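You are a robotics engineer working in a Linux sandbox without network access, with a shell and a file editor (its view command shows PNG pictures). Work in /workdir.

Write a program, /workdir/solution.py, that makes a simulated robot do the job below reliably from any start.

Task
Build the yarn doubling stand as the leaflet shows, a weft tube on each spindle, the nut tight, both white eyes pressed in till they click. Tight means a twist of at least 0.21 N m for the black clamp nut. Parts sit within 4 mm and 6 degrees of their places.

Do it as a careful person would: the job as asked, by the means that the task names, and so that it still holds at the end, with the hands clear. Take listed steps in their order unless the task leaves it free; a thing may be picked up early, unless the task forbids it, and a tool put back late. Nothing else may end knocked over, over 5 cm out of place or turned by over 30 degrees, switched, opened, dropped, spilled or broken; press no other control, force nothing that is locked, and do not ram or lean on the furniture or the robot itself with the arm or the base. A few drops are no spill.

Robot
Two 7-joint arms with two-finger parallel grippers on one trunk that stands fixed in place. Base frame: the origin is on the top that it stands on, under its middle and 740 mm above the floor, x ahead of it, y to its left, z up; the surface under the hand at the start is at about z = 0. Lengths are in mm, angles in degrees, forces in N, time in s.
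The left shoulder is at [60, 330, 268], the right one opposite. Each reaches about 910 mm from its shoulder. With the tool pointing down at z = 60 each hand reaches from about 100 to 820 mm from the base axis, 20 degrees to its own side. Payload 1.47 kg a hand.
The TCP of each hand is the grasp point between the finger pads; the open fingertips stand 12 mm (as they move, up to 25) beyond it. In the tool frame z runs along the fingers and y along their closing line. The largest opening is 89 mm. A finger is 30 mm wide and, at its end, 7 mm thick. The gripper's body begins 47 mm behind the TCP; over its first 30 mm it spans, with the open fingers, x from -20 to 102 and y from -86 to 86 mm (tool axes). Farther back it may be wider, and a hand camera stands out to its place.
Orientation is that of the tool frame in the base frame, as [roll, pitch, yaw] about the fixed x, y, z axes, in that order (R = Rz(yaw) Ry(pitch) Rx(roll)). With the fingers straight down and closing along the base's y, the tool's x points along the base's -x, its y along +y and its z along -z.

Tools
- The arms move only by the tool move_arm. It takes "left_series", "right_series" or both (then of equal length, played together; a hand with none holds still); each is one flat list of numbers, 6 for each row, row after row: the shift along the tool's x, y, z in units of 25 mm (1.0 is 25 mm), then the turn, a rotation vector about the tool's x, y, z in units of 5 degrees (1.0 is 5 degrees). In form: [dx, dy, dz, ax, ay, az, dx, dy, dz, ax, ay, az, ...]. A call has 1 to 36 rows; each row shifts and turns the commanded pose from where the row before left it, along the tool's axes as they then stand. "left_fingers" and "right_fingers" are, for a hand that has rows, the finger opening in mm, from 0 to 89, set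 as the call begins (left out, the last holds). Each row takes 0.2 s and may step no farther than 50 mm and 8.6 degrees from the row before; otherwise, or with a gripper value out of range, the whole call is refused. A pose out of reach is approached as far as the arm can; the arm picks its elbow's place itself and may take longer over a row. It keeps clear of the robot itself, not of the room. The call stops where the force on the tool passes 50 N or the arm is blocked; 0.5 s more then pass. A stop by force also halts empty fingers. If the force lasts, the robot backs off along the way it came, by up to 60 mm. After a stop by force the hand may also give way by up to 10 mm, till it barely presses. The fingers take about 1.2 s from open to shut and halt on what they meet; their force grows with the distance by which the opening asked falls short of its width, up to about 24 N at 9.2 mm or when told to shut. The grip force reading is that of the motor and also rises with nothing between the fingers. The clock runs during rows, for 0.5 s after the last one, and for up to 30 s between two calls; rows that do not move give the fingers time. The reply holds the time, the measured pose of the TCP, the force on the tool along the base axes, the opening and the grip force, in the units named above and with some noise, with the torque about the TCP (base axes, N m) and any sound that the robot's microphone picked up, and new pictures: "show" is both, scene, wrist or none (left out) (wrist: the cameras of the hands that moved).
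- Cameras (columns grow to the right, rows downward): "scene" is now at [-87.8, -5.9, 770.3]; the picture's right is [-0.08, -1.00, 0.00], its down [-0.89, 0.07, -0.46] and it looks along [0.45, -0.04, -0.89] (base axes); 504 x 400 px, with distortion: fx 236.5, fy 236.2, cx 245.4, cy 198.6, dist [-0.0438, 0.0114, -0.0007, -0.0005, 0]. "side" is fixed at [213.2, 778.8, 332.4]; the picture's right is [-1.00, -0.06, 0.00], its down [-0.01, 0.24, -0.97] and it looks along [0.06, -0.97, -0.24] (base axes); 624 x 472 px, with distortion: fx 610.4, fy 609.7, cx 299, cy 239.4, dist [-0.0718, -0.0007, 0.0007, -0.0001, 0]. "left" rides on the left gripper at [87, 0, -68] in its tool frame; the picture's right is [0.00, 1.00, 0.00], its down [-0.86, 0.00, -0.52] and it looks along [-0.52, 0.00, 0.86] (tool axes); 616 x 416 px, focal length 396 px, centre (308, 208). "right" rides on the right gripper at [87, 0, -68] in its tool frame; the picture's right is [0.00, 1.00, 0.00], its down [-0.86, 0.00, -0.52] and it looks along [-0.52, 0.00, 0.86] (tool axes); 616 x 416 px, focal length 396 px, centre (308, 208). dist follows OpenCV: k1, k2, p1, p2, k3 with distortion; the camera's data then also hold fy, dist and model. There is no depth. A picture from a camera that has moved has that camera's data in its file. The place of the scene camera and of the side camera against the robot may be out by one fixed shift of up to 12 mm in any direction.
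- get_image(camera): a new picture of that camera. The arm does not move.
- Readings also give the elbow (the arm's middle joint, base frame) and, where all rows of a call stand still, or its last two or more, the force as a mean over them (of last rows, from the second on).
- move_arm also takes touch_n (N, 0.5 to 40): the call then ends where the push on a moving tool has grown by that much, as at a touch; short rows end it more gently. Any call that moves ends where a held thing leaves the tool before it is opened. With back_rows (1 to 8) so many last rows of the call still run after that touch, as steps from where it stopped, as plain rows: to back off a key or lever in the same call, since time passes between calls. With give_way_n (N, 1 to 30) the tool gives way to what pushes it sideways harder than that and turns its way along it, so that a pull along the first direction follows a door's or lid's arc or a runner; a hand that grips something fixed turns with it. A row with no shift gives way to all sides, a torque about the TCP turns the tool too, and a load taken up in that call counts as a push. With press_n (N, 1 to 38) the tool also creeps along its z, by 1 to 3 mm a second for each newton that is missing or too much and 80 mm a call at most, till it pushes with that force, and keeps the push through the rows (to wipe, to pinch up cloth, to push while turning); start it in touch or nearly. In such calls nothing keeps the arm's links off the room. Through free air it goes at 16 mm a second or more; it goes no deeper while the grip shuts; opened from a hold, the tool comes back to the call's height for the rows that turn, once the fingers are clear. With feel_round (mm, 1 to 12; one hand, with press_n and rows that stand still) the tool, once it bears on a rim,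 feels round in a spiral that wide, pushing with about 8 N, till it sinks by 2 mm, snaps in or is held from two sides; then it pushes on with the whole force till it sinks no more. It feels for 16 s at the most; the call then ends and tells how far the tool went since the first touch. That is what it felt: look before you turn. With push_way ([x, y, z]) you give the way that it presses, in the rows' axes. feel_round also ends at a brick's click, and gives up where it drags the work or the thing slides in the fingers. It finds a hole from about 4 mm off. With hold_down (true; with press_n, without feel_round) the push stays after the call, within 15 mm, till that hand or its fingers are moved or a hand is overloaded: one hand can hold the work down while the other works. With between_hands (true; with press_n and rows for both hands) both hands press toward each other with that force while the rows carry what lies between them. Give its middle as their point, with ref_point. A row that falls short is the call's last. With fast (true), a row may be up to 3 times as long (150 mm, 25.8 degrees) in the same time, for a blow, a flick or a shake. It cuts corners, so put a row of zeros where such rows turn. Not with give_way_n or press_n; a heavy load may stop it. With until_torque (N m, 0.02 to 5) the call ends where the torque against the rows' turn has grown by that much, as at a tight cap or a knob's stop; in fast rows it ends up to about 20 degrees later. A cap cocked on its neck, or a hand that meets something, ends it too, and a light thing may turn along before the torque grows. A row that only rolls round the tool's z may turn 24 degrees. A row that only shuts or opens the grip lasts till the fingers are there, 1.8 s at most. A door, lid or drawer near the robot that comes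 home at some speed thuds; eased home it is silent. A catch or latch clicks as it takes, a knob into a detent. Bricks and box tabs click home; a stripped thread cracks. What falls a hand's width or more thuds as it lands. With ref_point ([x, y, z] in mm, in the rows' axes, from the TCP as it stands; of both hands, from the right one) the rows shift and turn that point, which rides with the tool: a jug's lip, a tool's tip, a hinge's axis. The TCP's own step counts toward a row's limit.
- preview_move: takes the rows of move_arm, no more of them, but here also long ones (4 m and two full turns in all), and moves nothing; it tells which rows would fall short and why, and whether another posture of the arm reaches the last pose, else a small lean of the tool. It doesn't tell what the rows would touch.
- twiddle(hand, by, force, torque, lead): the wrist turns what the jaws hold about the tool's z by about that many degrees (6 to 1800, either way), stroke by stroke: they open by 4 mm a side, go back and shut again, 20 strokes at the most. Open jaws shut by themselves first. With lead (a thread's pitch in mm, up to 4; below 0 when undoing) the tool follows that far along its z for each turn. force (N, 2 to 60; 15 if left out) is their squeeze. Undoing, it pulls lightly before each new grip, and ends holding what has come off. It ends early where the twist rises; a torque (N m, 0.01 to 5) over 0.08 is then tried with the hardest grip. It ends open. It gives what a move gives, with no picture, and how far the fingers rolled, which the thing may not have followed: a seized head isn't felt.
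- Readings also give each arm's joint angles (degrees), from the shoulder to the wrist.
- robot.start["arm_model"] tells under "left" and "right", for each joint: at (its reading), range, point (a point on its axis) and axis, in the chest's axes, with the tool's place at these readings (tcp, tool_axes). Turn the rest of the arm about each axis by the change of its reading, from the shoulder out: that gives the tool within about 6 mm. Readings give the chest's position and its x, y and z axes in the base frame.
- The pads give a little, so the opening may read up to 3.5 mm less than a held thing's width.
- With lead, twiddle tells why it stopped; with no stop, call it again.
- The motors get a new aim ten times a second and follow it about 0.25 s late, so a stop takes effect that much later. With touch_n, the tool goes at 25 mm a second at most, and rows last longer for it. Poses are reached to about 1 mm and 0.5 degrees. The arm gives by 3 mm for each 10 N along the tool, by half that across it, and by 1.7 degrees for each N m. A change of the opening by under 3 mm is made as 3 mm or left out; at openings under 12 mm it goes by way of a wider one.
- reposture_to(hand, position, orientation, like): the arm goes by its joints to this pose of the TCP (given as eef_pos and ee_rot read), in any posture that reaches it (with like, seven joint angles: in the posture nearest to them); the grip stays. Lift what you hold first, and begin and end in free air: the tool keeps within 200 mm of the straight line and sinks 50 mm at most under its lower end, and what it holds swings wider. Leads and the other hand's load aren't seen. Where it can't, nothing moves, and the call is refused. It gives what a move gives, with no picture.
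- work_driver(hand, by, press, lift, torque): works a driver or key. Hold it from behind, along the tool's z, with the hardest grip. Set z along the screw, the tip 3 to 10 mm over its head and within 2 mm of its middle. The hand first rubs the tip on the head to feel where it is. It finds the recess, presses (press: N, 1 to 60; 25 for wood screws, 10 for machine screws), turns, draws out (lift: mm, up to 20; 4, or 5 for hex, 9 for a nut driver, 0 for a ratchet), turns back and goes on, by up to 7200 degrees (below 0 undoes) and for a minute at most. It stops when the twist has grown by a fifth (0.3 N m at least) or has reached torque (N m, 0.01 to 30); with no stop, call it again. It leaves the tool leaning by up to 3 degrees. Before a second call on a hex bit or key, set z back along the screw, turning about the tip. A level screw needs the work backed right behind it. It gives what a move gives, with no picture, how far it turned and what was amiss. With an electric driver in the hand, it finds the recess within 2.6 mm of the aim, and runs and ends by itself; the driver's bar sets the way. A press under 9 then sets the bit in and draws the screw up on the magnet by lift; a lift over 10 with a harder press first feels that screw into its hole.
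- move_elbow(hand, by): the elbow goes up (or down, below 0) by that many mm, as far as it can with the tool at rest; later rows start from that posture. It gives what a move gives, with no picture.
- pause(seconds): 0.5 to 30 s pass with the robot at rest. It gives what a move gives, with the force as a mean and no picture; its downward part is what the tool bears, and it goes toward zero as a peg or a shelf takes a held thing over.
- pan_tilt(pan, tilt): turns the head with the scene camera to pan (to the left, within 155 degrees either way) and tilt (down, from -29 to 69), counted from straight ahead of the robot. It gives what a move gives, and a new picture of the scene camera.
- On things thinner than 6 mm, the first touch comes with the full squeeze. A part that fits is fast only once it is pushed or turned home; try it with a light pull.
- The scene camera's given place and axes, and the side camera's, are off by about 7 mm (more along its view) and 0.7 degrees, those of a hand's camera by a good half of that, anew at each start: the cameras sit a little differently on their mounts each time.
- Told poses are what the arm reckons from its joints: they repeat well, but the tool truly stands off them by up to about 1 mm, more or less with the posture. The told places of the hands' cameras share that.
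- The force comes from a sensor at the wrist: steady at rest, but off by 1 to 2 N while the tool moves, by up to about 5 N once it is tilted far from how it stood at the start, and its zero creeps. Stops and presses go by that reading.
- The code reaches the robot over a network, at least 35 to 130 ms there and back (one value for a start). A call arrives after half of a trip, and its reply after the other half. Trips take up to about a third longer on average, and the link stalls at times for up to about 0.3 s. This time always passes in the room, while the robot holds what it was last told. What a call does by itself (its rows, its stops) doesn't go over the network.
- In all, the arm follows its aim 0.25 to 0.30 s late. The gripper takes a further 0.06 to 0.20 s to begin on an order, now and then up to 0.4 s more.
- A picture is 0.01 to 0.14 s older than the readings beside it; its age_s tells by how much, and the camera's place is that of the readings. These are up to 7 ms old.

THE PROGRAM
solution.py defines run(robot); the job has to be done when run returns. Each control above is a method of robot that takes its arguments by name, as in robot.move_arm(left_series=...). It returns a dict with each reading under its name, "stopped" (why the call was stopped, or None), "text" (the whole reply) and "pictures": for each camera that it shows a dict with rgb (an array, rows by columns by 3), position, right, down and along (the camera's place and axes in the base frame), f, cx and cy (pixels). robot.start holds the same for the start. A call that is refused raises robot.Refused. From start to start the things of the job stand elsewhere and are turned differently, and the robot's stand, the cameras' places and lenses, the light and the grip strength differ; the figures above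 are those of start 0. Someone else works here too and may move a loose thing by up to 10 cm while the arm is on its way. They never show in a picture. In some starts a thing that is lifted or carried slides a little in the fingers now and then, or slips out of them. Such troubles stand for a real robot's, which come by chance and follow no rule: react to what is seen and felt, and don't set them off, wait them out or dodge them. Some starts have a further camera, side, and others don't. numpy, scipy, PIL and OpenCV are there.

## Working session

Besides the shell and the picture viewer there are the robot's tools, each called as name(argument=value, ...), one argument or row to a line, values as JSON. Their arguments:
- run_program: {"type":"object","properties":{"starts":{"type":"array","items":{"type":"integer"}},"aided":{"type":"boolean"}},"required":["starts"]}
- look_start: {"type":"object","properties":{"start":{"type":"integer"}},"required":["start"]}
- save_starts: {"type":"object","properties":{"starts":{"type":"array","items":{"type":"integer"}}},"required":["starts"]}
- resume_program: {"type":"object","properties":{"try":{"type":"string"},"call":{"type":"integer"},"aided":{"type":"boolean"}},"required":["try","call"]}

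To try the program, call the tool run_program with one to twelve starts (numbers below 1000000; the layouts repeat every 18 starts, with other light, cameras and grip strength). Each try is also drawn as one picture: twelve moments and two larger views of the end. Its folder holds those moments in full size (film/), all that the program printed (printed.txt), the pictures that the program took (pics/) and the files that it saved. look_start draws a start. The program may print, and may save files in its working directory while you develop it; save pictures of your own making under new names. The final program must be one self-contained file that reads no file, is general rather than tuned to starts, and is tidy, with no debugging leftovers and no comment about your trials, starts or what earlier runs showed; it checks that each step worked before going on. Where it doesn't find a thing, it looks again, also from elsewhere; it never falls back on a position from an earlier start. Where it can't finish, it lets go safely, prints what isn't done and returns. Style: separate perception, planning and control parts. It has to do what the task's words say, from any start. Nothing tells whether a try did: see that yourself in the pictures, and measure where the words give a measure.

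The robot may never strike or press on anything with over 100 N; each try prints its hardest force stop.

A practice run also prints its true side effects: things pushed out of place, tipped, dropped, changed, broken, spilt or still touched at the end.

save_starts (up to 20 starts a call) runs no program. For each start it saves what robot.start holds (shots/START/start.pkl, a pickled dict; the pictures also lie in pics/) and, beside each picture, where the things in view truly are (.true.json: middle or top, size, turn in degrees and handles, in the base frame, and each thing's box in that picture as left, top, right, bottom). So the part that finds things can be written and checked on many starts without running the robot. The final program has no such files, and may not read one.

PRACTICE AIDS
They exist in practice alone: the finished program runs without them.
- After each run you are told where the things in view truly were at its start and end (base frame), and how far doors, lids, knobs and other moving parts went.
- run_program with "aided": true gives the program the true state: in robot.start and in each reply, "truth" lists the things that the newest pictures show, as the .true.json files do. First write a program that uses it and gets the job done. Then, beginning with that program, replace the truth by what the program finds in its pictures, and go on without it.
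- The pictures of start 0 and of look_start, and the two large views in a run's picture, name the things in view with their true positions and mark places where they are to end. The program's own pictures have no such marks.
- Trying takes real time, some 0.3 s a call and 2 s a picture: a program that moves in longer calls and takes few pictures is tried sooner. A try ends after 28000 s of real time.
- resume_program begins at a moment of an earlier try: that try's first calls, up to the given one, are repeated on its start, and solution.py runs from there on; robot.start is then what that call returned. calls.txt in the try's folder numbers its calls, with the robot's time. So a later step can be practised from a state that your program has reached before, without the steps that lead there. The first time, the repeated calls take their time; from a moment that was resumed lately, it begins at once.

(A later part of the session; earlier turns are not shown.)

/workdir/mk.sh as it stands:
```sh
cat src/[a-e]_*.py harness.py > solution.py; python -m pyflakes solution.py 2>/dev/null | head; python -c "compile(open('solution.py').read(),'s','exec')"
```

```bash
cd /workdir && cat src/c_plan.py; cat t7.py
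```

```text
# ======================================================================================
# Planning
# ======================================================================================

TABLE, TRUNK = box((300, 0, -50), (2000, 2000, 100)), cylinder(50, 0, 800)
SLENDER = ("spindle", "post")


class Thing:
    """A thing on the table; once built in, it moves with the block."""

    def __init__(self, kind, pose, built=False):
        self.kind, self.shape, self.pose, self.built = kind, SHAPES[kind], pose, built

    def stands_tall(self):
        return self.kind in SLENDER and abs(self.pose[2, 2]) > 0.9

    def neck(self):
        """The point to look at: the middle, or near the top of what stands tall."""
        axis = self.pose[:3, 2]
        return self.pose[:3, 3] + axis * axis[2] * max(0, self.shape.half[2] - 25)


class Scene:
    """What is known to be on the table."""

    def __init__(self, shoulders):
        self.things, self.block = [], Thing("block", frame(rotation=turn(Z, 90)), built=True)
        self.fixtures = [TABLE, TRUNK] + [cylinder(62, 0, 330, point[:2]) for point in shoulders]

    def solids(self, *without):
        return self.fixtures + [solid for thing in self.things if thing not in without
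                                for solid in thing.shape.at(thing.pose)]

    def loose(self, kind):
        return [thing for thing in self.things if thing.kind == kind and not thing.built]

    def missing(self, kind):
        return (2 if kind in ("spindle", "eye") else 1) - sum(t.kind == kind for t in self.things)

    def vacancies(self, kind, *without):
        """The free places for a kind of part in the holders on the boards."""
        seat, spots = HOLDERS.get(kind, (None, ()))
        places = [Place(kind, seat, board, spot) for spot in spots for board in self.loose(seat.base)]
        taken = [thing.pose for thing in self.loose(kind) if thing not in without]
        return [place for place in places if all(apart(place.pose, pose) > 20 for pose in taken)]

    def add(self, thing):
        self.forget(thing)
        self.things.append(thing)

    def forget(self, *things):
        self.things = [thing for thing in self.things if thing not in things]

    def stand(self):
        """The parts that are built in."""
        return [thing for thing in self.things if thing.built and thing is not self.block]

    def move_stand(self, pose, doubt=0.0):
        """Puts the block at a pose, with all that is built on it, unless it is there within doubt."""
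        if pose[:3, 0] @ self.block.pose[:3, 0] < 0:
            pose = pose @ frame(rotation=turn(Z, 180))
        if max(apart(pose @ frame(end), self.block.pose @ frame(end))
               for end in (PITCH * X, -PITCH * X)) > doubt:
            change = pose @ inverse(self.block.pose)
            for thing in (self.block, *self.stand()):
                thing.pose = change @ thing.pose
        self.add(self.block)


# A part's seat: the kind of thing that carries it, the height of its middle over that one's, how far
# it slides in, after how much of that it is surely on its way, its sideways play, within what height
# it has surely met the bottom, and how far it may stand proud till it is screwed or pressed home.
Seat = namedtuple("Seat", "base height depth mouth play slack proud")
SEATS = {"spindle": Seat("block", 55, 22, 4, 1.2, 7, 0),
         "orange tube": Seat("spindle", -0.5, 98, 5, 2, 7, 0),
         "purple tube": Seat("spindle", -0.5, 98, 5, 2, 7, 0),
         "post": Seat("block", 95.5, 22, 4, 1.2, 7, 0),
         "bar": Seat("post", 82.5, 21, 12, 0.6, 2.6, 0),
         "nut": Seat("bar", 15.5, 10, 2, 0.7, 8.1, 5.7),
         "eye": Seat("bar", 8, 10, 3, 1.3, 6.9, 4.5)}
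HOLDERS = {"spindle": (Seat("weft board", 68, 20, 4, 1.2, 7, 0), ((-40, 45), (40, 45))),
           "post": (Seat("fittings board", 108.5, 18, 4, 1.2, 7, 0), ((40, 75),)),
           "eye": (Seat("fittings board", 18, 10, 3, 1.3, 5, 0), ((10, -70), (60, -70)))}


def level(pose):
    return frame(pose[:3, 3], turn_onto(pose[:3, 2], Z) @ pose[:3, :3])


class Place:
    """Where one part belongs: its seat, at a spot on a base, and how far the work there has got."""

    def __init__(self, kind, seat, base, spot):
        self.kind, self.seat, self.base, self.spot = kind, seat, base, spot
        self.part, self.fast = None, not seat.proud

    @property
    def pose(self):
        """Upright, and straight under the point where the part first meets its base."""
        rise = self.seat.depth - SHAPES[self.kind].half[2]
        mouth = self.base.pose @ frame((*self.spot, self.seat.height + rise))
        return shifted(level(mouth), -rise * Z)

    def height_of(self, pose):
        return pose[2, 3] - self.pose[2, 3]


def tool_down(yaw, lean=0.0):
    """Fingers down with the camera toward yaw; a lean tips the wrist away from the camera."""
    return turn(Z, yaw) @ turn(Y, -lean) @ np.diag([1.0, -1.0, -1.0])


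class Kinematics:
    """One arm's joints, from the model that the robot tells."""

    def __init__(self, start, side):
        model = start["arm_model"][side]
        chest = frame(start["chest position"], np.array(start["chest axes"]).T)
        self.rest, self.limits = np.array(model["at"]), np.array(model["range"])
        self.points = carry(chest, model["point"])
        self.axes = unit(np.array(model["axis"]) @ chest[:3, :3].T)
        self.tool = reported_pose(start, side)
        self.shoulder = self.points[0]

    def chain(self, joints):
        """The tool's pose, and a point and the axis of each joint."""
        turns = turn(self.axes * (joints - self.rest)[:, None])
        rotation, shift, points, axes = np.eye(3), np.zeros(3), [], []
        for step, point, axis in zip(turns, self.points, self.axes):
            points.append(rotation @ point + shift)
            axes.append(rotation @ axis)
            rotation = rotation @ step
            shift = points[-1] - rotation @ point
        return frame(shift, rotation) @ self.tool, np.array(points), np.array(axes)

    def heading(self, point):
        return bearing(np.asarray(point) - self.shoulder)

    def posture(self, pose):
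        """Joint angles that reach a pose with the elbow up and room to spare, or None."""
        wrist = carry(pose, (0, 0, -245))
        if norm(wrist - self.shoulder) < 130:
            return None
        heading = self.heading(wrist)
        outward = turn(Z, heading) @ X
        forearm = unit(outward - 0.8 * Z)
        aside, under = pose[:3, 2] @ np.cross(Z, outward), pose[:3, 2] @ unit(-0.8 * outward - Z)
        roll = bearing((under, aside)) if pose[:3, 2] @ forearm < 0.95 else 0
        mirror = np.sign(self.axes[0, 2])
        joints, free = np.array([heading * mirror, -20, 0, 140, -roll * mirror, 60, 0.0]), [0, 1, 3, 4, 5, 6]
        tool, _, axes = self.chain(joints)
        left = tool[:3, :3].T @ pose[:3, :3]
        twist = bearing((left[0, 0] + left[1, 1], left[1, 0] - left[0, 1]))
        joints[6] = twist * np.sign(axes[6] @ tool[:3, 2])
        for _ in range(30):
            tool, points, axes = self.chain(joints)
            error = difference(pose, tool) * (1, 1, 1, 3.5, 3.5, 3.5)
            if norm(error) < 0.3:
                joints[[4, 6]] = wrap(joints[[4, 6]])
                room = np.minimum(joints - self.limits[:, 0], self.limits[:, 1] - joints)
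                return joints if (room > (10, 5, 10, 3, 10, 5, 12)).all() else None
            slopes = np.c_[np.cross(axes, tool[:3, 3] - points), 200 * axes][free]
            step = np.degrees(np.linalg.solve(slopes @ slopes.T + 20 * np.eye(6), slopes @ error))
            joints[free] += step * min(1, 25 / abs(step).max())
        return None

    def links(self, joints):
        """Cylinders round the upper arm, the forearm and the wrist."""
        points, solids = self.chain(joints)[1], []
        for a, b, radius in ((1, 3, 70), (3, 4, 65), (4, 6, 55)):
            way = points[b] - points[a]
            solids.append(Solid(frame(points[a] + way / 2, turn_onto(Z, way)),
                                (radius, radius, norm(way) / 2 + 40), True))
        return solids


def reported_pose(reply, side):
    rotation = Rotation.from_euler("xyz", reply[side + "_ee_rot"], degrees=True).as_matrix()
    return frame(reply[side + "_eef_pos"], rotation)


class Body:
    """Points on a hand and its load in the tool's frame, each with the gap that it has to keep."""

    HAND = np.vstack([solid.skin(13) for solid in HAND_SOLIDS])

    def __init__(self, opening, load=None, spare=0.0):
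        fingers = finger_solids(opening)
        self.groups = [(np.vstack([s.skin(5) for s in fingers[0:2] + fingers[4:6]]), 0.8 + spare),
                       (np.vstack([s.skin(11) for s in fingers[2:4] + fingers[6:8]]), 4 + spare),
                       (self.HAND, 7 + spare)]
        if load is not None:
            self.groups.append((load, 0.8 + spare))
        self.balls = [(p.mean(0), norm(p - p.mean(0)).max()) for p, _ in self.groups]

    def room(self, pose, obstacles, enough=6.0):
        """The least gap to the obstacles beyond what is needed; negative where it is too small."""
        for (points, gap), (middle, radius) in zip(self.groups, self.balls):
            points, middle = carry(pose, points), carry(pose, middle)
            for solid in obstacles:
                if solid.distance(middle) < radius + gap + enough:
                    enough = min(enough, solid.distance(points).min() - gap)
                    if enough < 0:
                        return enough
        return enough

    def clears(self, poses, obstacles):
        return all(self.room(pose, obstacles, 0.0) >= 0 for pose in poses)

    def gets_down_to(self, pose, obstacles):
        return self.clears([shifted(pose, up * Z) for up in range(0, 151, 30)], obstacles)


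def leg(start, goal, step=40.0, twist=None):
    """Poses along a straight line; twist picks the way round for the turn about the tool's z."""
    swing = turn_onto(start[:3, 2], goal[:3, 2])
    roll = bearing((swing @ start[:3, :3]).T @ goal[:3, 0])
    if twist is not None:
        roll = twist + wrap(roll - twist)
    shift, swing = goal[:3, 3] - start[:3, 3], turn_vector(swing)
    count = int(np.ceil(max(norm(shift) / step, (norm(swing) + abs(roll)) / 8, 1)))
    return [frame(start[:3, 3] + s * shift, turn(swing, s) @ start[:3, :3] @ turn(Z, s * roll))
            for s in np.linspace(0, 1, count + 1)[1:]]


def route(kinematics, joints, start, goal, body, obstacles):
    """A clear way for the tool, straight or over the top, or None."""
    end = kinematics.posture(goal)
    if end is None:
        return None
    twist = (end[6] - joints[6]) * np.sign(kinematics.axes[6] @ kinematics.tool[:3, 2])
    top = max(start[2, 3], goal[2, 3])
    for height in [None, *np.arange(top, max(top + 1, 470), 30)]:
        if height is None:
            path = leg(start, goal, 30, twist)
        else:
            up, over = (shifted(pose, (height - pose[2, 3]) * Z) for pose in (start, goal))
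            path = leg(start, up, 30) + leg(up, over, 30, twist) + leg(over, goal, 30)
        if body.clears(path[1:-2], obstacles):
            return path
    return None


def plan_views(kinematics, point, body, obstacles, screens, nearest, offset):
    """Two poses of the tool from which the camera sees a point from different sides."""
    heading, chosen = kinematics.heading(point), []
    ways = sorted((distance + 3 * abs(lean) + 0.6 * abs(abs(side) - 45), distance, lean, side + offset)
                  for distance in nearest + np.array((0, 40, 90, 150, 220)) for lean in (0, -12, -24, 12, 24)
                  for side in (-135, -90, -45, -20, 20, 45, 90, 135))
    for _, distance, lean, side in ways:
        rotation = tool_down(heading + side, lean)
        eye = point - rotation @ CAMERA_ALONG * distance
        tool = frame(eye - rotation @ CAMERA_MOUNT[:3, 3], rotation)
        if (all(angle_between(eye - point, other - point) > 30 for other, _, _ in chosen)
                and not any(solid.hides(point[None] + 0.15 * (eye - point), eye, 10)[0]
                            for solid in screens)
                and body.gets_down_to(tool, obstacles)):
            joints = kinematics.posture(tool)
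            if joints is not None:
                chosen.append((eye, joints[6], tool))
            if len(chosen) == 2:
                break
    return [tool for _, _, tool in sorted(chosen, key=lambda way: -abs(way[1]))]


class Grip:
    """How a part is held from above: its width, the level of the fingertips on it, the level up to
    which it has that width, and the turn about its axis after which it looks the same."""

    def __init__(self, width, tip, top, symmetry):
        self.width, self.tip, self.top, self.symmetry = width, tip, top, symmetry

    def spins(self):
        return [frame(rotation=turn(Z, angle)) for angle in range(0, 360, self.symmetry)]

    def tool(self, lean=0.0, aside=0.0, higher=0.0):
        """The tool's pose in the part's frame."""
        return frame((0, 0, self.tip + higher), tool_down(0, lean)) @ frame(
            (aside, 0, -fingertip(self.width)))


GRIPS = {"spindle": Grip(8, 30, 58, 15), "post": Grip(22, 50, 78, 90), "bar": Grip(28, -5, 8, 180),
         "orange tube": Grip(48, 5, 34, 15), "purple tube": Grip(48, 5, 34, 15),
         "nut": Grip(27, -3.5, 7.5, 10), "eye": Grip(22, 0, 8, 10)}

# How a part is held so that its top stays free for the other hand: the width there, and the levels
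# between which the pads may lie.
LOW_GRIPS = {"spindle": (8, -55, 12), "post": (22, -95, 15), "orange tube": (48, -34, 1),
             "purple tube": (48, -34, 1), "bar": (28, -95, -28), "nut": (27, -3.5, 2),
             "eye": (11.4, -8.5, 0)}

ASIDES = (0, -6, 6, -11, 11)    # places across the width of the pads

# A way to hold a part: to fit it, to pass it to the other hand, or only to move it to a better spot.
# The tool's pose is in the part's frame.
FIT, PASS, MOVE = range(3)
Grasp = namedtuple("Grasp", "purpose tool width opening", defaults=[None])


def purchase(tool, width, low, high):
    """How much of a part's axis between two levels surely lies between the pads."""
    points = carry(inverse(tool), np.arange(low, high, 0.25)[:, None] * Z)
    return 0.25 * ((abs(points[:, 0]) < 13) & (points[:, 2] < fingertip(width) - 1)).sum()


def well_held(kind, hold, width):
    """Whether a part that is held by its top can be built in without a new grip."""
    if kind == "nut":
        error = abs(hold[:3, 3] - inverse(GRIPS[kind].tool())[:3, 3])
        return hold[2, 2] < -0.997 and (error < (2, 2, 3)).all()
    fingers = np.vstack([solid.skin(50) for solid in finger_solids(width)])
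    return kind != "eye" or carry(inverse(hold), fingers)[:, 2].min() > -3.5


def top_grasps(kind, pose):
    """Ways to take a part by its top, each with its cost."""
    grip = GRIPS[kind]
    asides = (0, -4, 4, -8, 8, -11, 11) + ((-18, 18, -28, 28) if kind == "bar" else ())
    for lean, aside, higher in itertools.product(range(-48, 49, 8), asides, (-4, -2, 0, 2, 4)):
        tool = grip.tool(lean, aside, higher)
        held = 8 if kind == "bar" else purchase(tool, grip.width, grip.tip, grip.top)
        cost = (0.6 * abs(lean) + 0.5 * abs(aside - 0.25 * lean) + 1.5 * abs(higher)
                + 30 / (held + 0.1) + (0 if well_held(kind, inverse(tool), grip.width) else 10))
        if held > 3 and pose[2, 2] > 0.4:
            yield from ((cost, Grasp(FIT, spin @ tool, grip.width)) for spin in grip.spins())


def crosswise(kind, pose):
    """The turns with which the fingers come from above and close across a part as it lies: a frame
    whose z is the part's length, the tool's turn in that frame, its lean, the width and a cost."""
    axes = frame(rotation=turn(Y, 90 if kind == "bar" else 0))
    for angle, lean in itertools.product(range(0, 360, min(GRIPS[kind].symmetry, 90)),
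                                         range(-170, 181, 10)):
        slant = pose[2, :3] @ axes[:3, :3] @ tool_down(angle, lean)
        width = 16 if kind == "bar" and angle % 180 else GRIPS[kind].width
        if slant[2] < -0.64:
            yield axes, tool_down(angle, lean), lean, width, 20 * (norm(slant[:2]) + abs(slant[1]))


def low_grasps(kind, pose):
    """Ways to take a part by its lower end, to hand it over."""
    narrowest, low, high = LOW_GRIPS[kind]
    for (axes, rotation, lean, width, cost), aside in itertools.product(crosswise(kind, pose), ASIDES):
        if abs(lean) < 50:
            continue
        width, across = min(width, narrowest), abs(np.sin(np.radians(lean)))
        beyond = min(width / 2 - 1.1, 6) * (across > 0.7)
        tool = frame(rotation=rotation) @ frame((aside, 0, beyond - fingertip(width)))
        pad = carry(tool, box((0, 0, fingertip(width) - 20), (30, 0, 40)).skin(1))
        top = pad[norm(pad[:, :2]) < SHAPES[kind].half[1], 2].max()
        tool = shifted(tool, (high - 0.6 - across ** 2 - top) * Z)
        held = purchase(tool, width, low, high)
        if held > 1.5:
            yield cost + 80 / held, Grasp(PASS, axes @ tool, width)


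def any_grasps(kind, pose):
    """Ways to take a part anywhere along its length."""
    grip, length = GRIPS[kind], SHAPES[kind].half.max()
    low, high = (grip.tip, grip.top) if length < 20 else (-30, 30)
    ends = (0,) if length < 50 else (0, -0.4 * length, 0.4 * length, -0.75 * length, 0.75 * length)
    for (axes, rotation, lean, width, cost), aside, share in itertools.product(
            crosswise(kind, pose), ASIDES, (0.3, 0.2, 0.1)):
        beyond = max(share * width, 2)
        tool = frame((low + high) / 2 * Z, rotation) @ frame((aside, 0, beyond - fingertip(width)))
        cost += 0.1 * abs(lean) + 40 / purchase(tool, width, low, high) + 10 / beyond
        for end in ends:
            yield cost + 0.5 * abs(end), Grasp(MOVE, axes @ shifted(tool, end * Z), width)


def pinches(kind, pose):
    """Ways to pinch a small part from above, closing in whatever direction there is room."""
    shape = SHAPES[kind]
    if shape.reach > 20:
        return
    for yaw, lean in itertools.product(range(0, 360, 12), range(-48, 49, 6)):
        rotation = tool_down(yaw, lean)
        points = carry(pose, shape.skin) @ rotation
        middle, width = rotation @ (points.min(0) + points.max(0)) / 2, round(np.ptp(points[:, 1]))
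        for aside in ASIDES:
            tool = frame(middle, rotation) @ frame((aside, 0, 4 - fingertip(width)))
            yield width + 0.5 * abs(lean) + abs(aside), Grasp(MOVE, inverse(pose) @ tool, width)


def plan_grasp(kinematics, pose, obstacles, ways, usable=bool):
    """The best of the ways to take a part that the hand has room and reach for, or None."""
    best, least, body = None, np.inf, cache(Body)
    for cost, way in sorted(ways, key=lambda way: way[0]):
        if cost >= least:
            break
        path = [pose @ way.tool @ frame((0, 0, -back)) for back in (0, 15, 35, 60)]
        shut = body(way.width).room(path[0], obstacles, 2.5) if path[0][2, 2] < -0.64 else -1
        joints = kinematics.posture(path[0]) if shut >= 0 else None
        if joints is None or abs(joints[6]) > 145 or cost + (joints[6] / 90) ** 2 >= least:
            continue
        for extra in (14, 7) if kinematics.posture(path[-1]) is not None else ():
            grasp = way._replace(opening=way.width + extra)
            room = min(shut, *(body(grasp.opening).room(p, obstacles, 2.5) for p in path))
            total = cost + (joints[6] / 90) ** 2 + 1.5 * (2.5 - room) + 0.2 * (14 - extra)
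            if (room >= 0 and total < least - 0.2
                    and body(grasp.opening).gets_down_to(path[2], obstacles) and usable(grasp)):
                best, least = grasp, total
    return best


def open_shifts(kind, pose, obstacles):
    """The shifts by which a lying part can slide, those that give it the most room first."""
    shape, rated = SHAPES[kind], []
    skin, around = carry(pose, shape.skin[::7]) + 2 * Z, pose[:3, 3] + cylinder(35, 0, 1).skin(5)
    lengthwise = bearing(pose[:3, :3] @ shape.lengthwise)
    for angle in range(0, 360, 180 if kind == "spindle" else 30):
        for distance in range(10, 161, 10):
            shift = turn(Z, lengthwise + angle) @ X * distance
            if gaps(skin + shift, obstacles).min() < -1.5 or not in_work_area(skin + shift).all():
                break
            rated.append(((gaps(around + shift, obstacles) < 0).mean() + abs(distance - 40) / 2000, shift))
    return [shift for _, shift in sorted(rated, key=lambda way: way[0])[:10]]


def plan_drag(kinematics, kind, pose, obstacles):
    """How to draw a lying part out of a tight spot: the pose at which the shut fingers bear on its
    top, and the shift from there; or None."""
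    shape, body, middle = SHAPES[kind], Body(0), pose[:3, 3]
    skin = carry(pose, shape.skin) - middle
    top = middle + skin[norm(skin[:, :2]) < 20, 2].max() * Z
    lengthwise = bearing(pose[:3, :3] @ shape.lengthwise)
    for shift, aside, yaw in itertools.product(open_shifts(kind, pose, obstacles), ASIDES, range(0, 360, 90)):
        tool = frame(top, tool_down(lengthwise + yaw)) @ frame((aside, 0, -fingertip(0)))
        if all(body.gets_down_to(p, obstacles) and kinematics.posture(p) is not None
               for p in [tool] + leg(tool, shifted(tool, shift), 15)):
            return tool, shift
    return None


def stand_off(part, grasp, gap):
    """The tool's pose for a grasp, drawn back till the fingertips are a gap short of the part."""
    overlap = fingertip(18) - carry(inverse(grasp.tool), part.shape.skin)[:, 2].min()
    return part.pose @ grasp.tool @ frame((0, 0, -overlap - gap))


def plan_placing(kinematics, kind, hold, body, place, above, obstacles):
    """The turn about its axis with which a held part is best lowered to a place, or None."""
    ways = []
    for spin in GRIPS[kind].spins():
        tool = place @ spin @ inverse(hold)
        low, high = (kinematics.posture(shifted(tool, up * Z)) for up in (0, above))
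        if low is not None and high is not None and body.clears([tool], obstacles):
            ways.append((abs(low[4:] - (0, 60, 0)).sum() + 5 * angle_between(tool[:3, 2], -Z), spin))
    return min(ways, key=lambda way: way[0])[1] if ways else None


def plan_handover(giver, taker, kind, held):
    """Where the giver holds a part out, high between the arms, and the taker's grasp, or None."""
    grip, ways = GRIPS[kind], []
    middle = (giver.shoulder + taker.shoulder) / 2 + (330, 0, 110)
    taking = grip.tool(higher=max(0, LOW_GRIPS[kind][2] + 1 - grip.tip))

    def easiest(kinematics, part, tool):
        rated = []
        for spin in grip.spins():
            near, far = (kinematics.posture(part @ spin @ tool @ frame((0, 0, -back)))
                         for back in (0, 80))
            if all(joints is not None and 15 < joints[5] < 115 for joints in (near, far)):
                rated.append((abs(near[4:] - (0, 60, 0)).sum(), spin @ tool))
        return sorted(rated, key=lambda way: way[0])[:12]

    for rise, roll in itertools.product((0, 30, 60, 90), range(0, grip.symmetry, 30)):
        toward = bearing(taker.shoulder - giver.shoulder)
        part = frame(middle, turn(Z, toward) @ turn(Y, 90 - rise) @ turn(Z, roll))
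        ways += [(a + b, part @ give, part @ take) for (a, give), (b, take) in itertools.product(
            easiest(giver, part, held.tool), easiest(taker, part, taking))]
    body = Body(grip.width + 14)
    for _, give, take in sorted(ways, key=lambda way: way[0]):
        if body.clears([take], [s.at(give) for s in finger_solids(held.width + 14) + HAND_SOLIDS]):
            return give, Grasp(FIT, held.tool @ inverse(give) @ take, grip.width, grip.width + 14)
    return None


def resting_attitudes(kind, hold, found):
    """The turns in which to put down a held part: upright if it can stand, flat, or as it was found."""
    axis = SHAPES[kind].lengthwise
    held = tool_down(0) @ hold[:3, :3]
    ways = [turn_onto(held @ axis, held @ axis * (1, 1, 0)) @ held] if kind in SLENDER else []
    if kind != "spindle" and hold[2, 2] < -0.4:
        ways.insert(0, level(frame(rotation=held)))
    return [frame(rotation=turn(Z, yaw) @ way[:3, :3])
            for way in (*ways, found) for yaw in (0, 60, -60, 120, -120)]


def free_places(kinematics, obstacles, shape, attitude):
    """Poses on the table with room round them and in easy reach, the best first."""
    spots = np.array([kinematics.shoulder * (1, 1, 0) + turn(Z, heading) @ X * radius
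                      for heading in range(-60, 61, 5) for radius in range(260, 421, 20)])
    shadows = spots[:, None] + carry(attitude, shape.skin[::5]) * (1, 1, 0) + 3 * Z
    room = np.min([solid.distance(shadows).min(1) for solid in obstacles if solid is not TABLE], 0)
    return [shifted(attitude, spots[i] - shape.lowest(attitude) * Z)
            for i in np.argsort(abs(spots[:, 1]) / 20 - np.minimum(room, 60))[:20] if room[i] > 25]
exec(open('dev.py').read())
def bench():
    b=Workbench.__new__(Workbench);b.scene=Scene([np.array((60,330,268.)),np.array((60,-330,268.))]);b.mirages=[];return b
if __name__=='__main__':
  for d in DATA[int(sys.argv[1])::2]:
    V=load(d);tr=alltruth(V[:1]+V);S=[v for v in V if v.tag=='survey'];b=bench()
    t=Thing('block',[T for k,T,_ in tr if k=='block'][0]);t.built=True;b.scene.things.append(t);b.scene.fixtures+=find_leaflet(S);b.take_stock(S)
    o=[k for k in SHAPES if b.scene.missing(k)]
    for t in b.scene.things:
        e=min(apart(t.pose,T) for k,T,_ in tr if k==t.kind)
        if e>3:o.append('%s %.0f'%(t.kind,e))
    for tag in sorted(set(v.tag for v in V if v.tag.startswith('see'))):
        S=[v for v in V if v.tag==tag];k=tag[4:].rstrip('2')
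        if not b.scene.loose(k): continue
        t=min(b.scene.loose(k),key=lambda t:norm(S[0].project(t.pose[:3,3])-S[0].centre));b.views_of=lambda *a:S
        ok=b.inspect(None,t,0);e,tl=min((apart(t.pose,T),tl) for kk,T,tl in tr if kk==k);a=angle_between(t.pose[:3,2],Z)
        if not ok or e>2 or abs(a-tl)>3:o.append('I:%s %s %.1f %.0f(%d)'%(k,ok,e,a,tl))
    print(d[-2:],o,end=' ',flush=True)
```

```bash
cd /workdir && sh mk.sh && tail -3 solution.py && cat hs.py st.sh lg.sh && ls runs | tail -20 && df -h . | tail -1
```

```text
_trace(Assembly,'line_up',lambda s,r,h,p,*a:f"r{_LAST[0]:.2f} {_d(p.base.kind,p.base.pose)}")
for _n in('enter','push_home'):_trace(Assembly,_n,lambda s,r,h,p,*a:f"{r} {(h.load_pose[:3,3]-p.pose[:3,3]).round(1)} F{h.force}")
_trace(Surveyor,'sits',lambda s,r,h,p,*a:f"{r} r{_LAST[0]:.2f} {difference(p.part.pose,p.pose).round(1)} {_d(p.kind,p.part.pose)}")
# hs.py glob : jumps of the hold between checks, and large errors; number of pecks
import sys,glob,re,numpy as np
for f in sorted(glob.glob('runs/'+sys.argv[1]+'/log.txt')):
    last=None;o=[];n=0
    for l in open(f):
        if l.startswith('> install'): kind=l.split()[3][:3]
        if l.startswith('= close_in'): last=None
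        if l.startswith('= line_up'): n=0
        if l.startswith('= enter') and n>1:o.append(f"{kind}:{n}looks")
        if l.startswith('= check_hold'):
            n+=1
            g=[np.array(x.split(),float) for x in re.findall(r'\[([^\]]*)\]',l)];h=np.r_[g[0],g[1]];r=float(re.search(r' r(\d\.\d+)',l)[1])
            if last is not None and (abs(h-last)>(1,1,1,2,2)).any(): o.append(f"{kind}{l.split()[3]} jump{(h-last).round(1).tolist()} r{r}")
            elif len(g)>2 and abs(g[2]).max()>2: o.append(f"{kind}{l.split()[3]} err{g[2].tolist()} r{r}")
            elif r<.4:o.append(f"{kind}{l.split()[3]} r{r}")
            last=h
    print(f.split('/')[1],'; '.join(o)[:600])
# st.sh dir pattern n : step trace from the first line matching pattern
grep -E '^(>|=|!!)' runs/$1/log.txt | awk -v p="$2" '$0~p{f=1} f' | grep -v take_stock | sed -E 's/ +/ /g; s/\[ /[/g; s/ \]/]/g' | cut -c1-${4:-150} | head -${3:-40}
# lg.sh dir from to : calls from..to compactly
awk -v a=$2 -v b=$3 '/^   #[0-9]/{n=substr($1,2)+0} n>=a&&n<=b' runs/$1/log.txt | grep -v '^   view' | sed -E "s/\|T \[[^]]*\]//; s/\{'(left|right) hand out[^}]*\}/OOR/; s/, / /g; s/ +/ /g; s/series=/n/; s/stopped in row/STOP/; s/ \((left|right) hand\)//; s/the force on the tool changed by as much as was asked/touch/" | cut -c1-${4:-170}
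013_start60
014_start61
014_start62
014_start68
014_start69
015_start61
015_start68
015_start69
016_start62
016_start68
016_start69
016_start71
017_start71
018_start71
019_start62
019_start63
019_start64
019_start66
019_start67
019_start70
/dev/vda        252G  4.8G   77G   6% /
```

run_program(
  starts=[72,77,78,81,83,84],
  aided=true,
)

```text
start 72: the program ran to its end; ended at 1145 s after 472 calls; force stops 0; side effects: none; picture: runs/020_start72/film.png
truly, at the start (base frame, mm): dark oak block middle [248.0, -116.0, 17.0], turned 12.0 degrees; steel spindle middle [333.0, 286.0, 68.0], turned -91.0 degrees; orange weft tube middle [391.0, 290.0, 41.0], turned -69.0 degrees; steel spindle middle [332.0, 206.0, 68.0], turned -91.0 degrees; purple weft tube middle [366.0, 147.0, 41.0], turned -106.0 degrees; square post middle [385.0, -370.0, 109.0], turned -90.0 degrees; guide bar middle [310.0, -275.0, 14.0], turned 0.0 degrees; black clamp nut middle [274.0, -326.0, 14.0], turned 88.0 degrees; white thread eye middle [370.0, -324.0, 16.0], turned 98.0 degrees; white thread eye middle [198.0, -357.0, 16.0], turned -56.0 degrees; weft board middle [288.0, 247.0, 14.0], turned -91.0 degrees; doubling stand leaflet middle [553.0, -90.0, 133.0], turned -90.0 degrees; fittings board middle [310.0, -330.0, 13.0], turned -90.0 degrees
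truly, at the end (base frame, mm): dark oak block middle [248.0, -116.0, 17.0], turned 12.0 degrees; steel spindle middle [170.0, -133.0, 72.0], turned -137.0 degrees; orange weft tube middle [326.0, -98.0, 72.0], turned -99.0 degrees; steel spindle middle [326.0, -99.0, 72.0], turned -108.0 degrees; purple weft tube middle [171.0, -132.0, 72.0], turned -107.0 degrees; square post middle [248.0, -116.0, 113.0], turned -77.0 degrees; guide bar middle [248.0, -115.0, 195.0], turned 13.0 degrees; black clamp nut middle [248.0, -116.0, 210.0], turned 107.0 degrees; white thread eye middle [326.0, -97.0, 203.0], turned -137.0 degrees; white thread eye middle [171.0, -134.0, 203.0], turned 36.0 degrees; fittings board middle [310.0, -330.0, 13.0], turned -90.0 degrees; blue towel middle [240.0, 516.0, 26.0], its own corners [[184.0, 430.0, 9.0], [217.0, 485.0, 1.0], [275.0, 600.0, 1.0], [180.0, 480.0, 14.0]], 16% lying open; weft board middle [288.0, 247.0, 14.0], turned -91.0 degrees; doubling stand leaflet middle [553.0, -90.0, 133.0], turned -90.0 degrees
The stand is built.

start 77: the program ran to its end; ended at 1106 s after 471 calls; force stops 0; side effects: none; picture: runs/020_start77/film.png
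truly, at the start (base frame, mm): dark oak block middle [328.0, 31.0, 17.0], turned -11.0 degrees; steel spindle middle [385.0, 347.0, 68.0], turned -78.0 degrees; orange weft tube middle [275.0, 347.0, 44.0], turned 101.0 degrees; steel spindle middle [401.0, 269.0, 68.0], turned -78.0 degrees; purple weft tube middle [293.0, 205.0, 44.0], turned -58.0 degrees; square post middle [435.0, -320.0, 109.0], turned -90.0 degrees; guide bar middle [305.0, -193.0, 14.0], turned -10.0 degrees; black clamp nut middle [424.0, -276.0, 14.0], turned 91.0 degrees; white thread eye middle [236.0, -280.0, 10.0], turned -45.0 degrees; white thread eye middle [366.0, -339.0, 16.0], turned -4.0 degrees; doubling stand leaflet middle [606.0, -16.0, 133.0], turned -90.0 degrees; weft board middle [349.0, 299.0, 14.0], turned -78.0 degrees; fittings board middle [360.0, -280.0, 13.0], turned -90.0 degrees
truly, at the end (base frame, mm): dark oak block middle [328.0, 31.0, 17.0], turned -11.0 degrees; steel spindle middle [249.0, 46.0, 72.0], turned -116.0 degrees; orange weft tube middle [248.0, 47.0, 72.0], turned 68.0 degrees; steel spindle middle [406.0, 16.0, 72.0], turned -86.0 degrees; purple weft tube middle [404.0, 16.0, 72.0], turned -100.0 degrees; square post middle [327.0, 31.0, 113.0], turned -11.0 degrees; guide bar middle [327.0, 32.0, 195.0], turned -11.0 degrees; black clamp nut middle [327.0, 31.0, 210.0], turned 29.0 degrees; white thread eye middle [405.0, 17.0, 203.0], turned -5.0 degrees; white thread eye middle [248.0, 47.0, 203.0], turned 82.0 degrees; weft board middle [349.0, 299.0, 14.0], turned -78.0 degrees; fittings board middle [360.0, -281.0, 13.0], turned -90.0 degrees; blue towel middle [290.0, 566.0, 26.0], its own corners [[234.0, 480.0, 9.0], [267.0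, 535.0, 1.0], [325.0, 650.0, 1.0], [230.0, 530.0, 14.0]], 16% lying open
The stand is built.

start 78: the program ran to its end; ended at 1106 s after 443 calls; force stops 0; side effects: none; picture: runs/020_start78/film.png
truly, at the start (base frame, mm): dark oak block middle [280.0, -100.0, 17.0], turned -5.0 degrees; steel spindle middle [350.0, 312.0, 68.0], turned -92.0 degrees; orange weft tube middle [241.0, 269.0, 44.0], turned 30.0 degrees; steel spindle middle [347.0, 232.0, 68.0], turned -92.0 degrees; purple weft tube middle [262.0, 178.0, 42.0], turned 103.0 degrees; square post middle [385.0, -320.0, 109.0], turned -90.0 degrees; guide bar middle [310.0, -225.0, 14.0], turned 0.0 degrees; black clamp nut middle [298.0, -309.0, 14.0], turned -109.0 degrees; white thread eye middle [374.0, -277.0, 16.0], turned 61.0 degrees; white thread eye middle [181.0, -315.0, 10.0], turned 53.0 degrees; doubling stand leaflet middle [551.0, 5.0, 133.0], turned -87.0 degrees; fittings board middle [310.0, -280.0, 13.0], turned -90.0 degrees; weft board middle [304.0, 274.0, 14.0], turned -92.0 degrees
truly, at the end (base frame, mm): dark oak block middle [280.0, -100.0, 17.0], turned -5.0 degrees; steel spindle middle [359.0, -107.0, 72.0], turned -110.0 degrees; orange weft tube middle [200.0, -93.0, 72.0], turned 13.0 degrees; steel spindle middle [200.0, -93.0, 72.0], turned -110.0 degrees; purple weft tube middle [359.0, -108.0, 72.0], turned 131.0 degrees; square post middle [279.0, -100.0, 113.0], turned -5.0 degrees; guide bar middle [279.0, -100.0, 195.0], turned -6.0 degrees; black clamp nut middle [279.0, -100.0, 210.0], turned -90.0 degrees; white thread eye middle [200.0, -91.0, 203.0], turned 41.0 degrees; white thread eye middle [359.0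, -109.0, 203.0], turned 133.0 degrees; fittings board middle [310.0, -280.0, 13.0], turned -90.0 degrees; weft board middle [304.0, 274.0, 14.0], turned -92.0 degrees; blue towel middle [240.0, 566.0, 26.0], its own corners [[184.0, 480.0, 9.0], [217.0, 535.0, 1.0], [275.0, 650.0, 1.0], [180.0, 530.0, 14.0]], 16% lying open
The stand is built.

start 81: the program ran to its end; ended at 971 s after 414 calls; force stops 0; side effects: none; picture: runs/020_start81/film.png
truly, at the start (base frame, mm): dark oak block middle [309.0, 21.0, 17.0], turned 45.0 degrees; steel spindle middle [385.0, 320.0, 68.0], turned -90.0 degrees; orange weft tube middle [441.0, 212.0, 41.0], turned -58.0 degrees; steel spindle middle [385.0, 240.0, 68.0], turned -90.0 degrees; purple weft tube middle [378.0, 378.0, 42.0], turned 119.0 degrees; square post middle [435.0, -320.0, 109.0], turned -90.0 degrees; guide bar middle [360.0, -225.0, 14.0], turned 0.0 degrees; black clamp nut middle [340.0, -175.0, 8.0], turned 70.0 degrees; white thread eye middle [338.0, -267.0, 16.0], turned -109.0 degrees; white thread eye middle [367.0, -347.0, 16.0], turned -62.0 degrees; weft board middle [340.0, 280.0, 14.0], turned -90.0 degrees; doubling stand leaflet middle [607.0, 4.0, 133.0], turned -92.0 degrees; fittings board middle [360.0, -280.0, 13.0], turned -90.0 degrees
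truly, at the end (base frame, mm): dark oak block middle [309.0, 21.0, 17.0], turned 45.0 degrees; steel spindle middle [365.0, 77.0, 72.0], turned -105.0 degrees; orange weft tube middle [364.0, 77.0, 72.0], turned -41.0 degrees; steel spindle middle [252.0, -36.0, 72.0], turned -105.0 degrees; purple weft tube middle [253.0, -35.0, 72.0], turned 47.0 degrees; square post middle [309.0, 21.0, 113.0], turned -45.0 degrees; guide bar middle [309.0, 21.0, 195.0], turned 45.0 degrees; black clamp nut middle [309.0, 21.0, 210.0], turned -12.0 degrees; white thread eye middle [253.0, -36.0, 203.0], turned -43.0 degrees; white thread eye middle [366.0, 78.0, 203.0], turned 32.0 degrees; blue towel middle [290.0, 566.0, 26.0], its own corners [[234.0, 480.0, 9.0], [267.0, 535.0, 1.0], [325.0, 650.0, 1.0], [230.0, 530.0, 14.0]], 16% lying open; fittings board middle [360.0, -280.0, 13.0], turned -90.0 degrees; weft board middle [340.0, 280.0, 14.0], turned -90.0 degrees
The stand is built.

start 83: the program ran to its end; ended at 1074 s after 436 calls; force stops 0; side effects: none; picture: runs/020_start83/film.png
truly, at the start (base frame, mm): dark oak block middle [286.0, -97.0, 17.0], turned -143.0 degrees; steel spindle middle [358.0, 226.0, 68.0], turned -87.0 degrees; orange weft tube middle [272.0, 185.0, 44.0], turned -23.0 degrees; steel spindle middle [361.0, 146.0, 68.0], turned -87.0 degrees; purple weft tube middle [250.0, 102.0, 44.0], turned -154.0 degrees; square post middle [385.0, -420.0, 109.0], turned -90.0 degrees; guide bar middle [310.0, -325.0, 14.0], turned 0.0 degrees; black clamp nut middle [236.0, -269.0, 8.0], turned 90.0 degrees; white thread eye middle [240.0, -392.0, 18.0], turned -90.0 degrees; white thread eye middle [351.0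, -377.0, 16.0], turned -69.0 degrees; doubling stand leaflet middle [552.0, -110.0, 133.0], turned -90.0 degrees; fittings board middle [310.0, -380.0, 13.0], turned -90.0 degrees; weft board middle [314.0, 184.0, 14.0], turned -87.0 degrees
truly, at the end (base frame, mm): dark oak block middle [286.0, -97.0, 17.0], turned -143.0 degrees; steel spindle middle [350.0, -48.0, 72.0], turned -98.0 degrees; orange weft tube middle [350.0, -48.0, 72.0], turned -45.0 degrees; steel spindle middle [223.0, -145.0, 72.0], turned -98.0 degrees; purple weft tube middle [222.0, -145.0, 72.0], turned -154.0 degrees; square post middle [287.0, -97.0, 113.0], turned -53.0 degrees; guide bar middle [287.0, -97.0, 195.0], turned 37.0 degrees; black clamp nut middle [287.0, -97.0, 210.0], turned 130.0 degrees; white thread eye middle [223.0, -145.0, 203.0], turned 41.0 degrees; white thread eye middle [351.0, -49.0, 203.0], turned 26.0 degrees; fittings board middle [310.0, -380.0, 13.0], turned -90.0 degrees; blue towel middle [240.0, 466.0, 26.0], its own corners [[184.0, 380.0, 9.0], [217.0, 435.0, 1.0], [275.0, 550.0, 1.0], [180.0, 430.0, 14.0]], 16% lying open; weft board middle [315.0, 184.0, 14.0], turned -88.0 degrees; doubling stand leaflet middle [552.0, -110.0, 133.0], turned -90.0 degrees
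The stand is built.

start 84: the program ran to its end; ended at 1203 s after 515 calls; force stops 0; side effects: none; picture: runs/020_start84/film.png
truly, at the start (base frame, mm): dark oak block middle [322.0, -44.0, 17.0], turned -17.0 degrees; steel spindle middle [396.0, 255.0, 68.0], turned -92.0 degrees; orange weft tube middle [446.0, 132.0, 41.0], turned -94.0 degrees; steel spindle middle [393.0, 175.0, 68.0], turned -92.0 degrees; purple weft tube middle [268.0, 169.0, 44.0], turned -17.0 degrees; square post middle [435.0, -370.0, 109.0], turned -90.0 degrees; guide bar middle [332.0, -223.0, 8.0], turned 2.0 degrees; black clamp nut middle [387.0, -397.0, 14.0], turned -117.0 degrees; white thread eye middle [302.0, -298.0, 16.0], turned 135.0 degrees; white thread eye middle [168.0, -403.0, 10.0], turned 26.0 degrees; weft board middle [349.0, 217.0, 14.0], turned -92.0 degrees; fittings board middle [360.0, -330.0, 13.0], turned -90.0 degrees; doubling stand leaflet middle [617.0, -68.0, 133.0], turned -90.0 degrees
truly, at the end (base frame, mm): dark oak block middle [322.0, -44.0, 17.0], turned -17.0 degrees; steel spindle middle [398.0, -67.0, 72.0], turned -107.0 degrees; orange weft tube middle [247.0, -19.0, 72.0], turned -107.0 degrees; steel spindle middle [245.0, -21.0, 72.0], turned -107.0 degrees; purple weft tube middle [397.0, -67.0, 72.0], turned -6.0 degrees; square post middle [321.0, -44.0, 113.0], turned -17.0 degrees; guide bar middle [322.0, -43.0, 195.0], turned -16.0 degrees; black clamp nut middle [321.0, -44.0, 210.0], turned -128.0 degrees; white thread eye middle [398.0, -66.0, 203.0], turned -168.0 degrees; white thread eye middle [245.0, -21.0, 203.0], turned 162.0 degrees; blue towel middle [290.0, 516.0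, 26.0], its own corners [[234.0, 430.0, 9.0], [267.0, 485.0, 1.0], [325.0, 600.0, 1.0], [230.0, 480.0, 14.0]], 16% lying open; fittings board middle [360.0, -330.0, 13.0], turned -90.0 degrees; weft board middle [349.0, 217.0, 14.0], turned -92.0 degrees
Setback: the eye was no longer in its place.
The stand is built.
```

View /workdir/runs/020_start84/film.png

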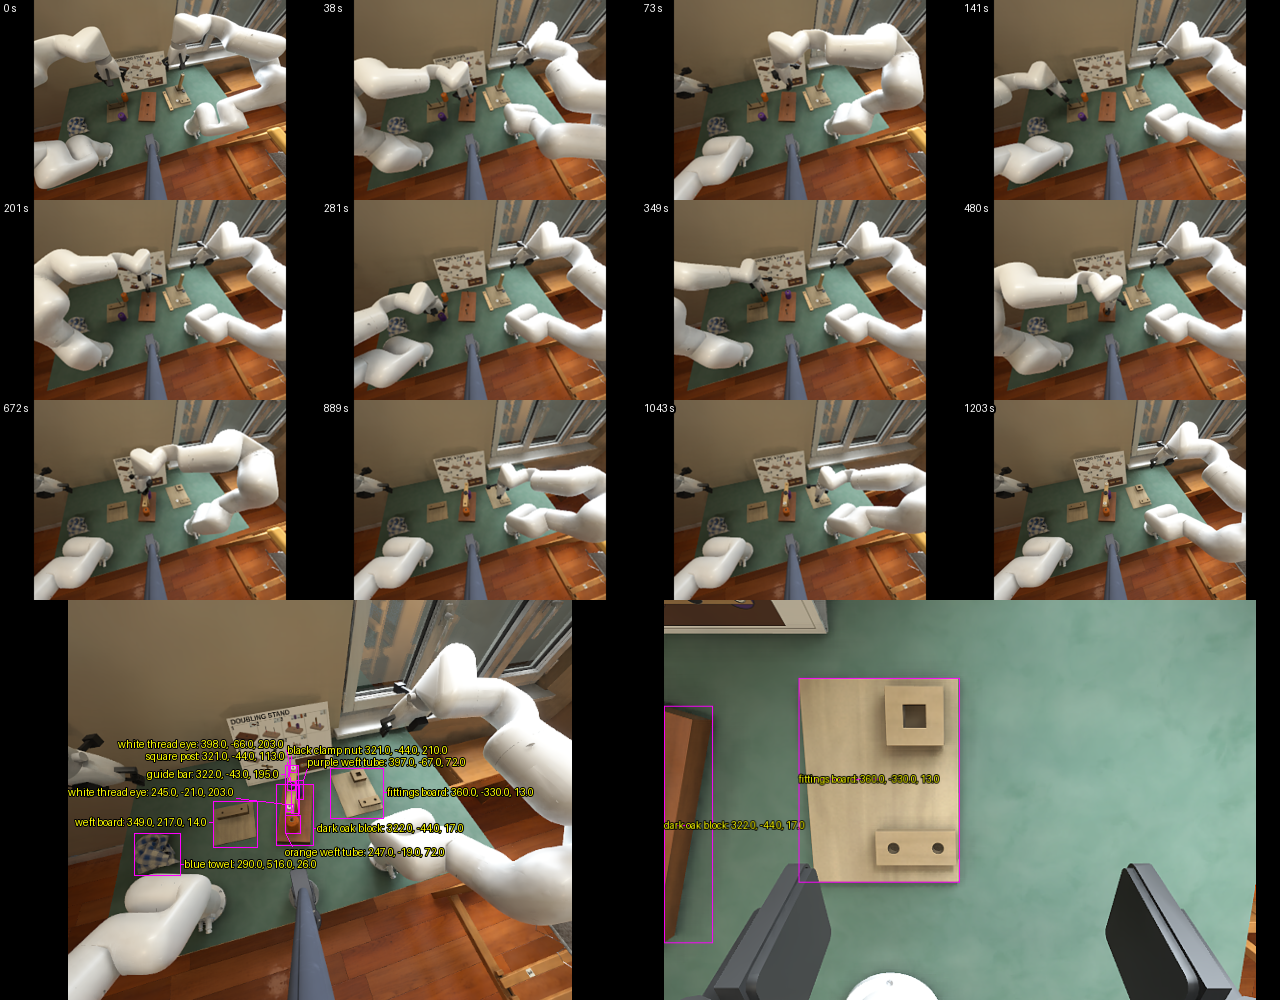

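```bash
cd /workdir; python hs.py '020*'; grep -n 'SETBACK' runs/020*/log.txt; sh st.sh 020_start84 'install.*eye' 60
```

```text
020_start72 
020_start77 nutv83 r0.22
020_start78 spi:2looks; bar:2looks
020_start81 barv77 jump[-0.1, 0.2, -1.3, 1.1, 0.1] r0.78
020_start83 
020_start84 orav55 jump[0.2, 0.2, 17.6, -1.7, -0.4] r0.63; orav56 err[-2.7, 1.7, -0.5] r0.64; orav57 err[-2.9, 1.9, 0.2] r0.63; orav58 err[-3.6, 1.5, 0.1] r0.63; orav59 err[-2.7, 1.7, 0.3] r0.63; orav60 err[-3.1, 2.1, 0.3] r0.63; orav61 err[-2.8, 1.4, -0.4] r0.63; orav62 err[-2.3, 1.5, -0.6] r0.64; orav63 err[-2.6, 1.5, -0.0] r0.63; ora:8looks; orav64 err[-2.6, 1.8, -0.1] r0.59; posv72 jump[0.1, -0.1, 2.8, 0.2, 0.1] r0.63
runs/020_start84/log.txt:573:!! SETBACK #365 close_in the eye was no longer in its place
> install #358 eye 0
= inspect #362 v98 True r0.75 eye [303. -297.6 16.5] tilt 0.2 err [1. 0.4 0.5] tilt 0
> choose_grasp #362
!! SETBACK #365 close_in the eye was no longer in its place
> let_go #365
> install #367 eye 1
> sight_block #372
= find_block #377 v103 block [322. -43.4 17.] tilt 0.0 err [0. 0.6 0.] tilt 0 yaw 163.3
= sits #381 v105 False r0.15 [57.5 -277.5 -186.5 -0.1 0.2 83.8] eye [303. -297.6 16.5] tilt 0.2 err [-59. 40.4 1.5] tilt 59
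= inspect #385 v107 False r0.09 eye [303. -297.6 16.5] tilt 0.2 err [-59. 40.4 1.5] tilt 59
= inspect #389 v109 True r0.71 eye [168.2 -403.3 9.8] tilt 0.3 err [0.2 -0.3 -0.2] tilt 0
> choose_grasp #389
= close_in #398 v110 r0.67 F lean 24 open 14 eye [168.3 -403.2 10.] tilt 0.3 err [0.3 -0.2 -0.] tilt 1
= check_hold #399 v111 [8. -0.1 25.6] [-23.2 0.8] r0.73 w21.9 err [0.7 -0. 0.1] tilt 1
= check_hold #401 v112 [8. -0.1 25.5] [-23.1 0.9] r0.71 w21.9 err [0.8 -0.2 -0.3] tilt 1
= check_hold #404 v113 [8.1 -0.1 25.4] [-23.3 0.9] r0.90 w21.9 err [0. 0.8 0.3] tilt 0
= line_up #404 v113 r0.89 bar [321.8 -43.1 194.9] tilt 0.2 err [-0.2 -0.1 -0.1] tilt 0
= check_hold #411 v114 [8.1 -0. 25.4] [-23.3 0.7] r0.88 w21.6 err [0.2 0.3 -0.2] tilt 0
= enter #412 v114 True [-0.1 1.2 3.9] F[-0.5 -1.2 1.5]
= check_hold #414 v115 [8.2 -0. 25.4] [-23.2 0.8] r0.90 w21.6 err [-0.4 0.9 0.3] tilt 0
= push_home #414 v115 True [0.1 1.2 3.5] F[-0.6 -0.9 1.7]
= sits #424 v117 True r0.82 [0.8 1.4 1.9 -1.2 0.2 -0.] eye [245.2 -21. 204.7] tilt 1.2 err [0.2 1. 0.7] tilt 0
> click_in #424
= sits #441 v119 True r0.27 [0.8 2.1 0.5 -1.3 0.5 -0.] eye [245.3 -20.3 203.3] tilt 1.4 err [0.3 0.7 0.3] tilt 0
> install #441 eye 0
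= inspect #445 v121 False r0.05 eye [303. -297.6 16.5] tilt 0.2 err [-59. 40.4 1.5] tilt 59
> survey #445 1
= find_block #459 v127 block [322. -43.4 17.] tilt 0.0 err [0. 0.6 0.] tilt 0 yaw 163.3
= inspect #463 v129 True r0.76 eye [363.3 -337.6 15.] tilt 59.0 err [1.3 0.4 0.] tilt 59
> choose_grasp #463
= close_in #472 v130 r0.80 F lean 16 open 14 eye [363.5 -337.3 14.8] tilt 59.0 err [1.5 0.7 -0.2] tilt 60
= check_hold #473 v131 [4.1 -0. 27.1] [15.7 0.] r0.43 w20.4 err [1.5 0.4 -0.4] tilt 60
= check_hold #475 v132 [4.3 0. 27.1] [16.1 0.2] r0.76 w20.4 err [1.5 -0. -0.5] tilt 60
= check_hold #477 v133 [4.3 -0.1 27.2] [16.3 0.2] r0.61 w20.4 err [0.6 1.7 0.6] tilt 1
= line_up #477 v133 r0.84 bar [322.3 -42.9 194.9] tilt 0.2 err [0.3 1.1 -0.1] tilt 0
= check_hold #484 v134 [4.3 -0.1 27.2] [16.4 0.2] r0.64 w20.4 err [0.4 1.5 1.5] tilt 1
= enter #485 v134 True [-0.4 -0.2 4.1] F[-0.2 0.2 0.4]
= check_hold #487 v135 [4.3 -0.1 27.3] [16.1 0.2] r0.64 w20.4 err [1.1 1.8 0.9] tilt 1
= push_home #487 v135 True [-0. 0.1 3.9] F[0. 0.1 0.9]
= sits #495 v137 True r0.83 [-0.3 -0.8 1.6 -1. 0.4 -0.] eye [398.8 -66.1 204.6] tilt 1.1 err [-0.2 0.9 0.6] tilt 0
> click_in #495
= sits #513 v139 True r0.79 [-0.4 0.3 0.5 -0.6 0.1 -0.] eye [398.7 -65. 203.5] tilt 0.6 err [0.7 1. 0.5] tilt 0
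> let_go #513
```

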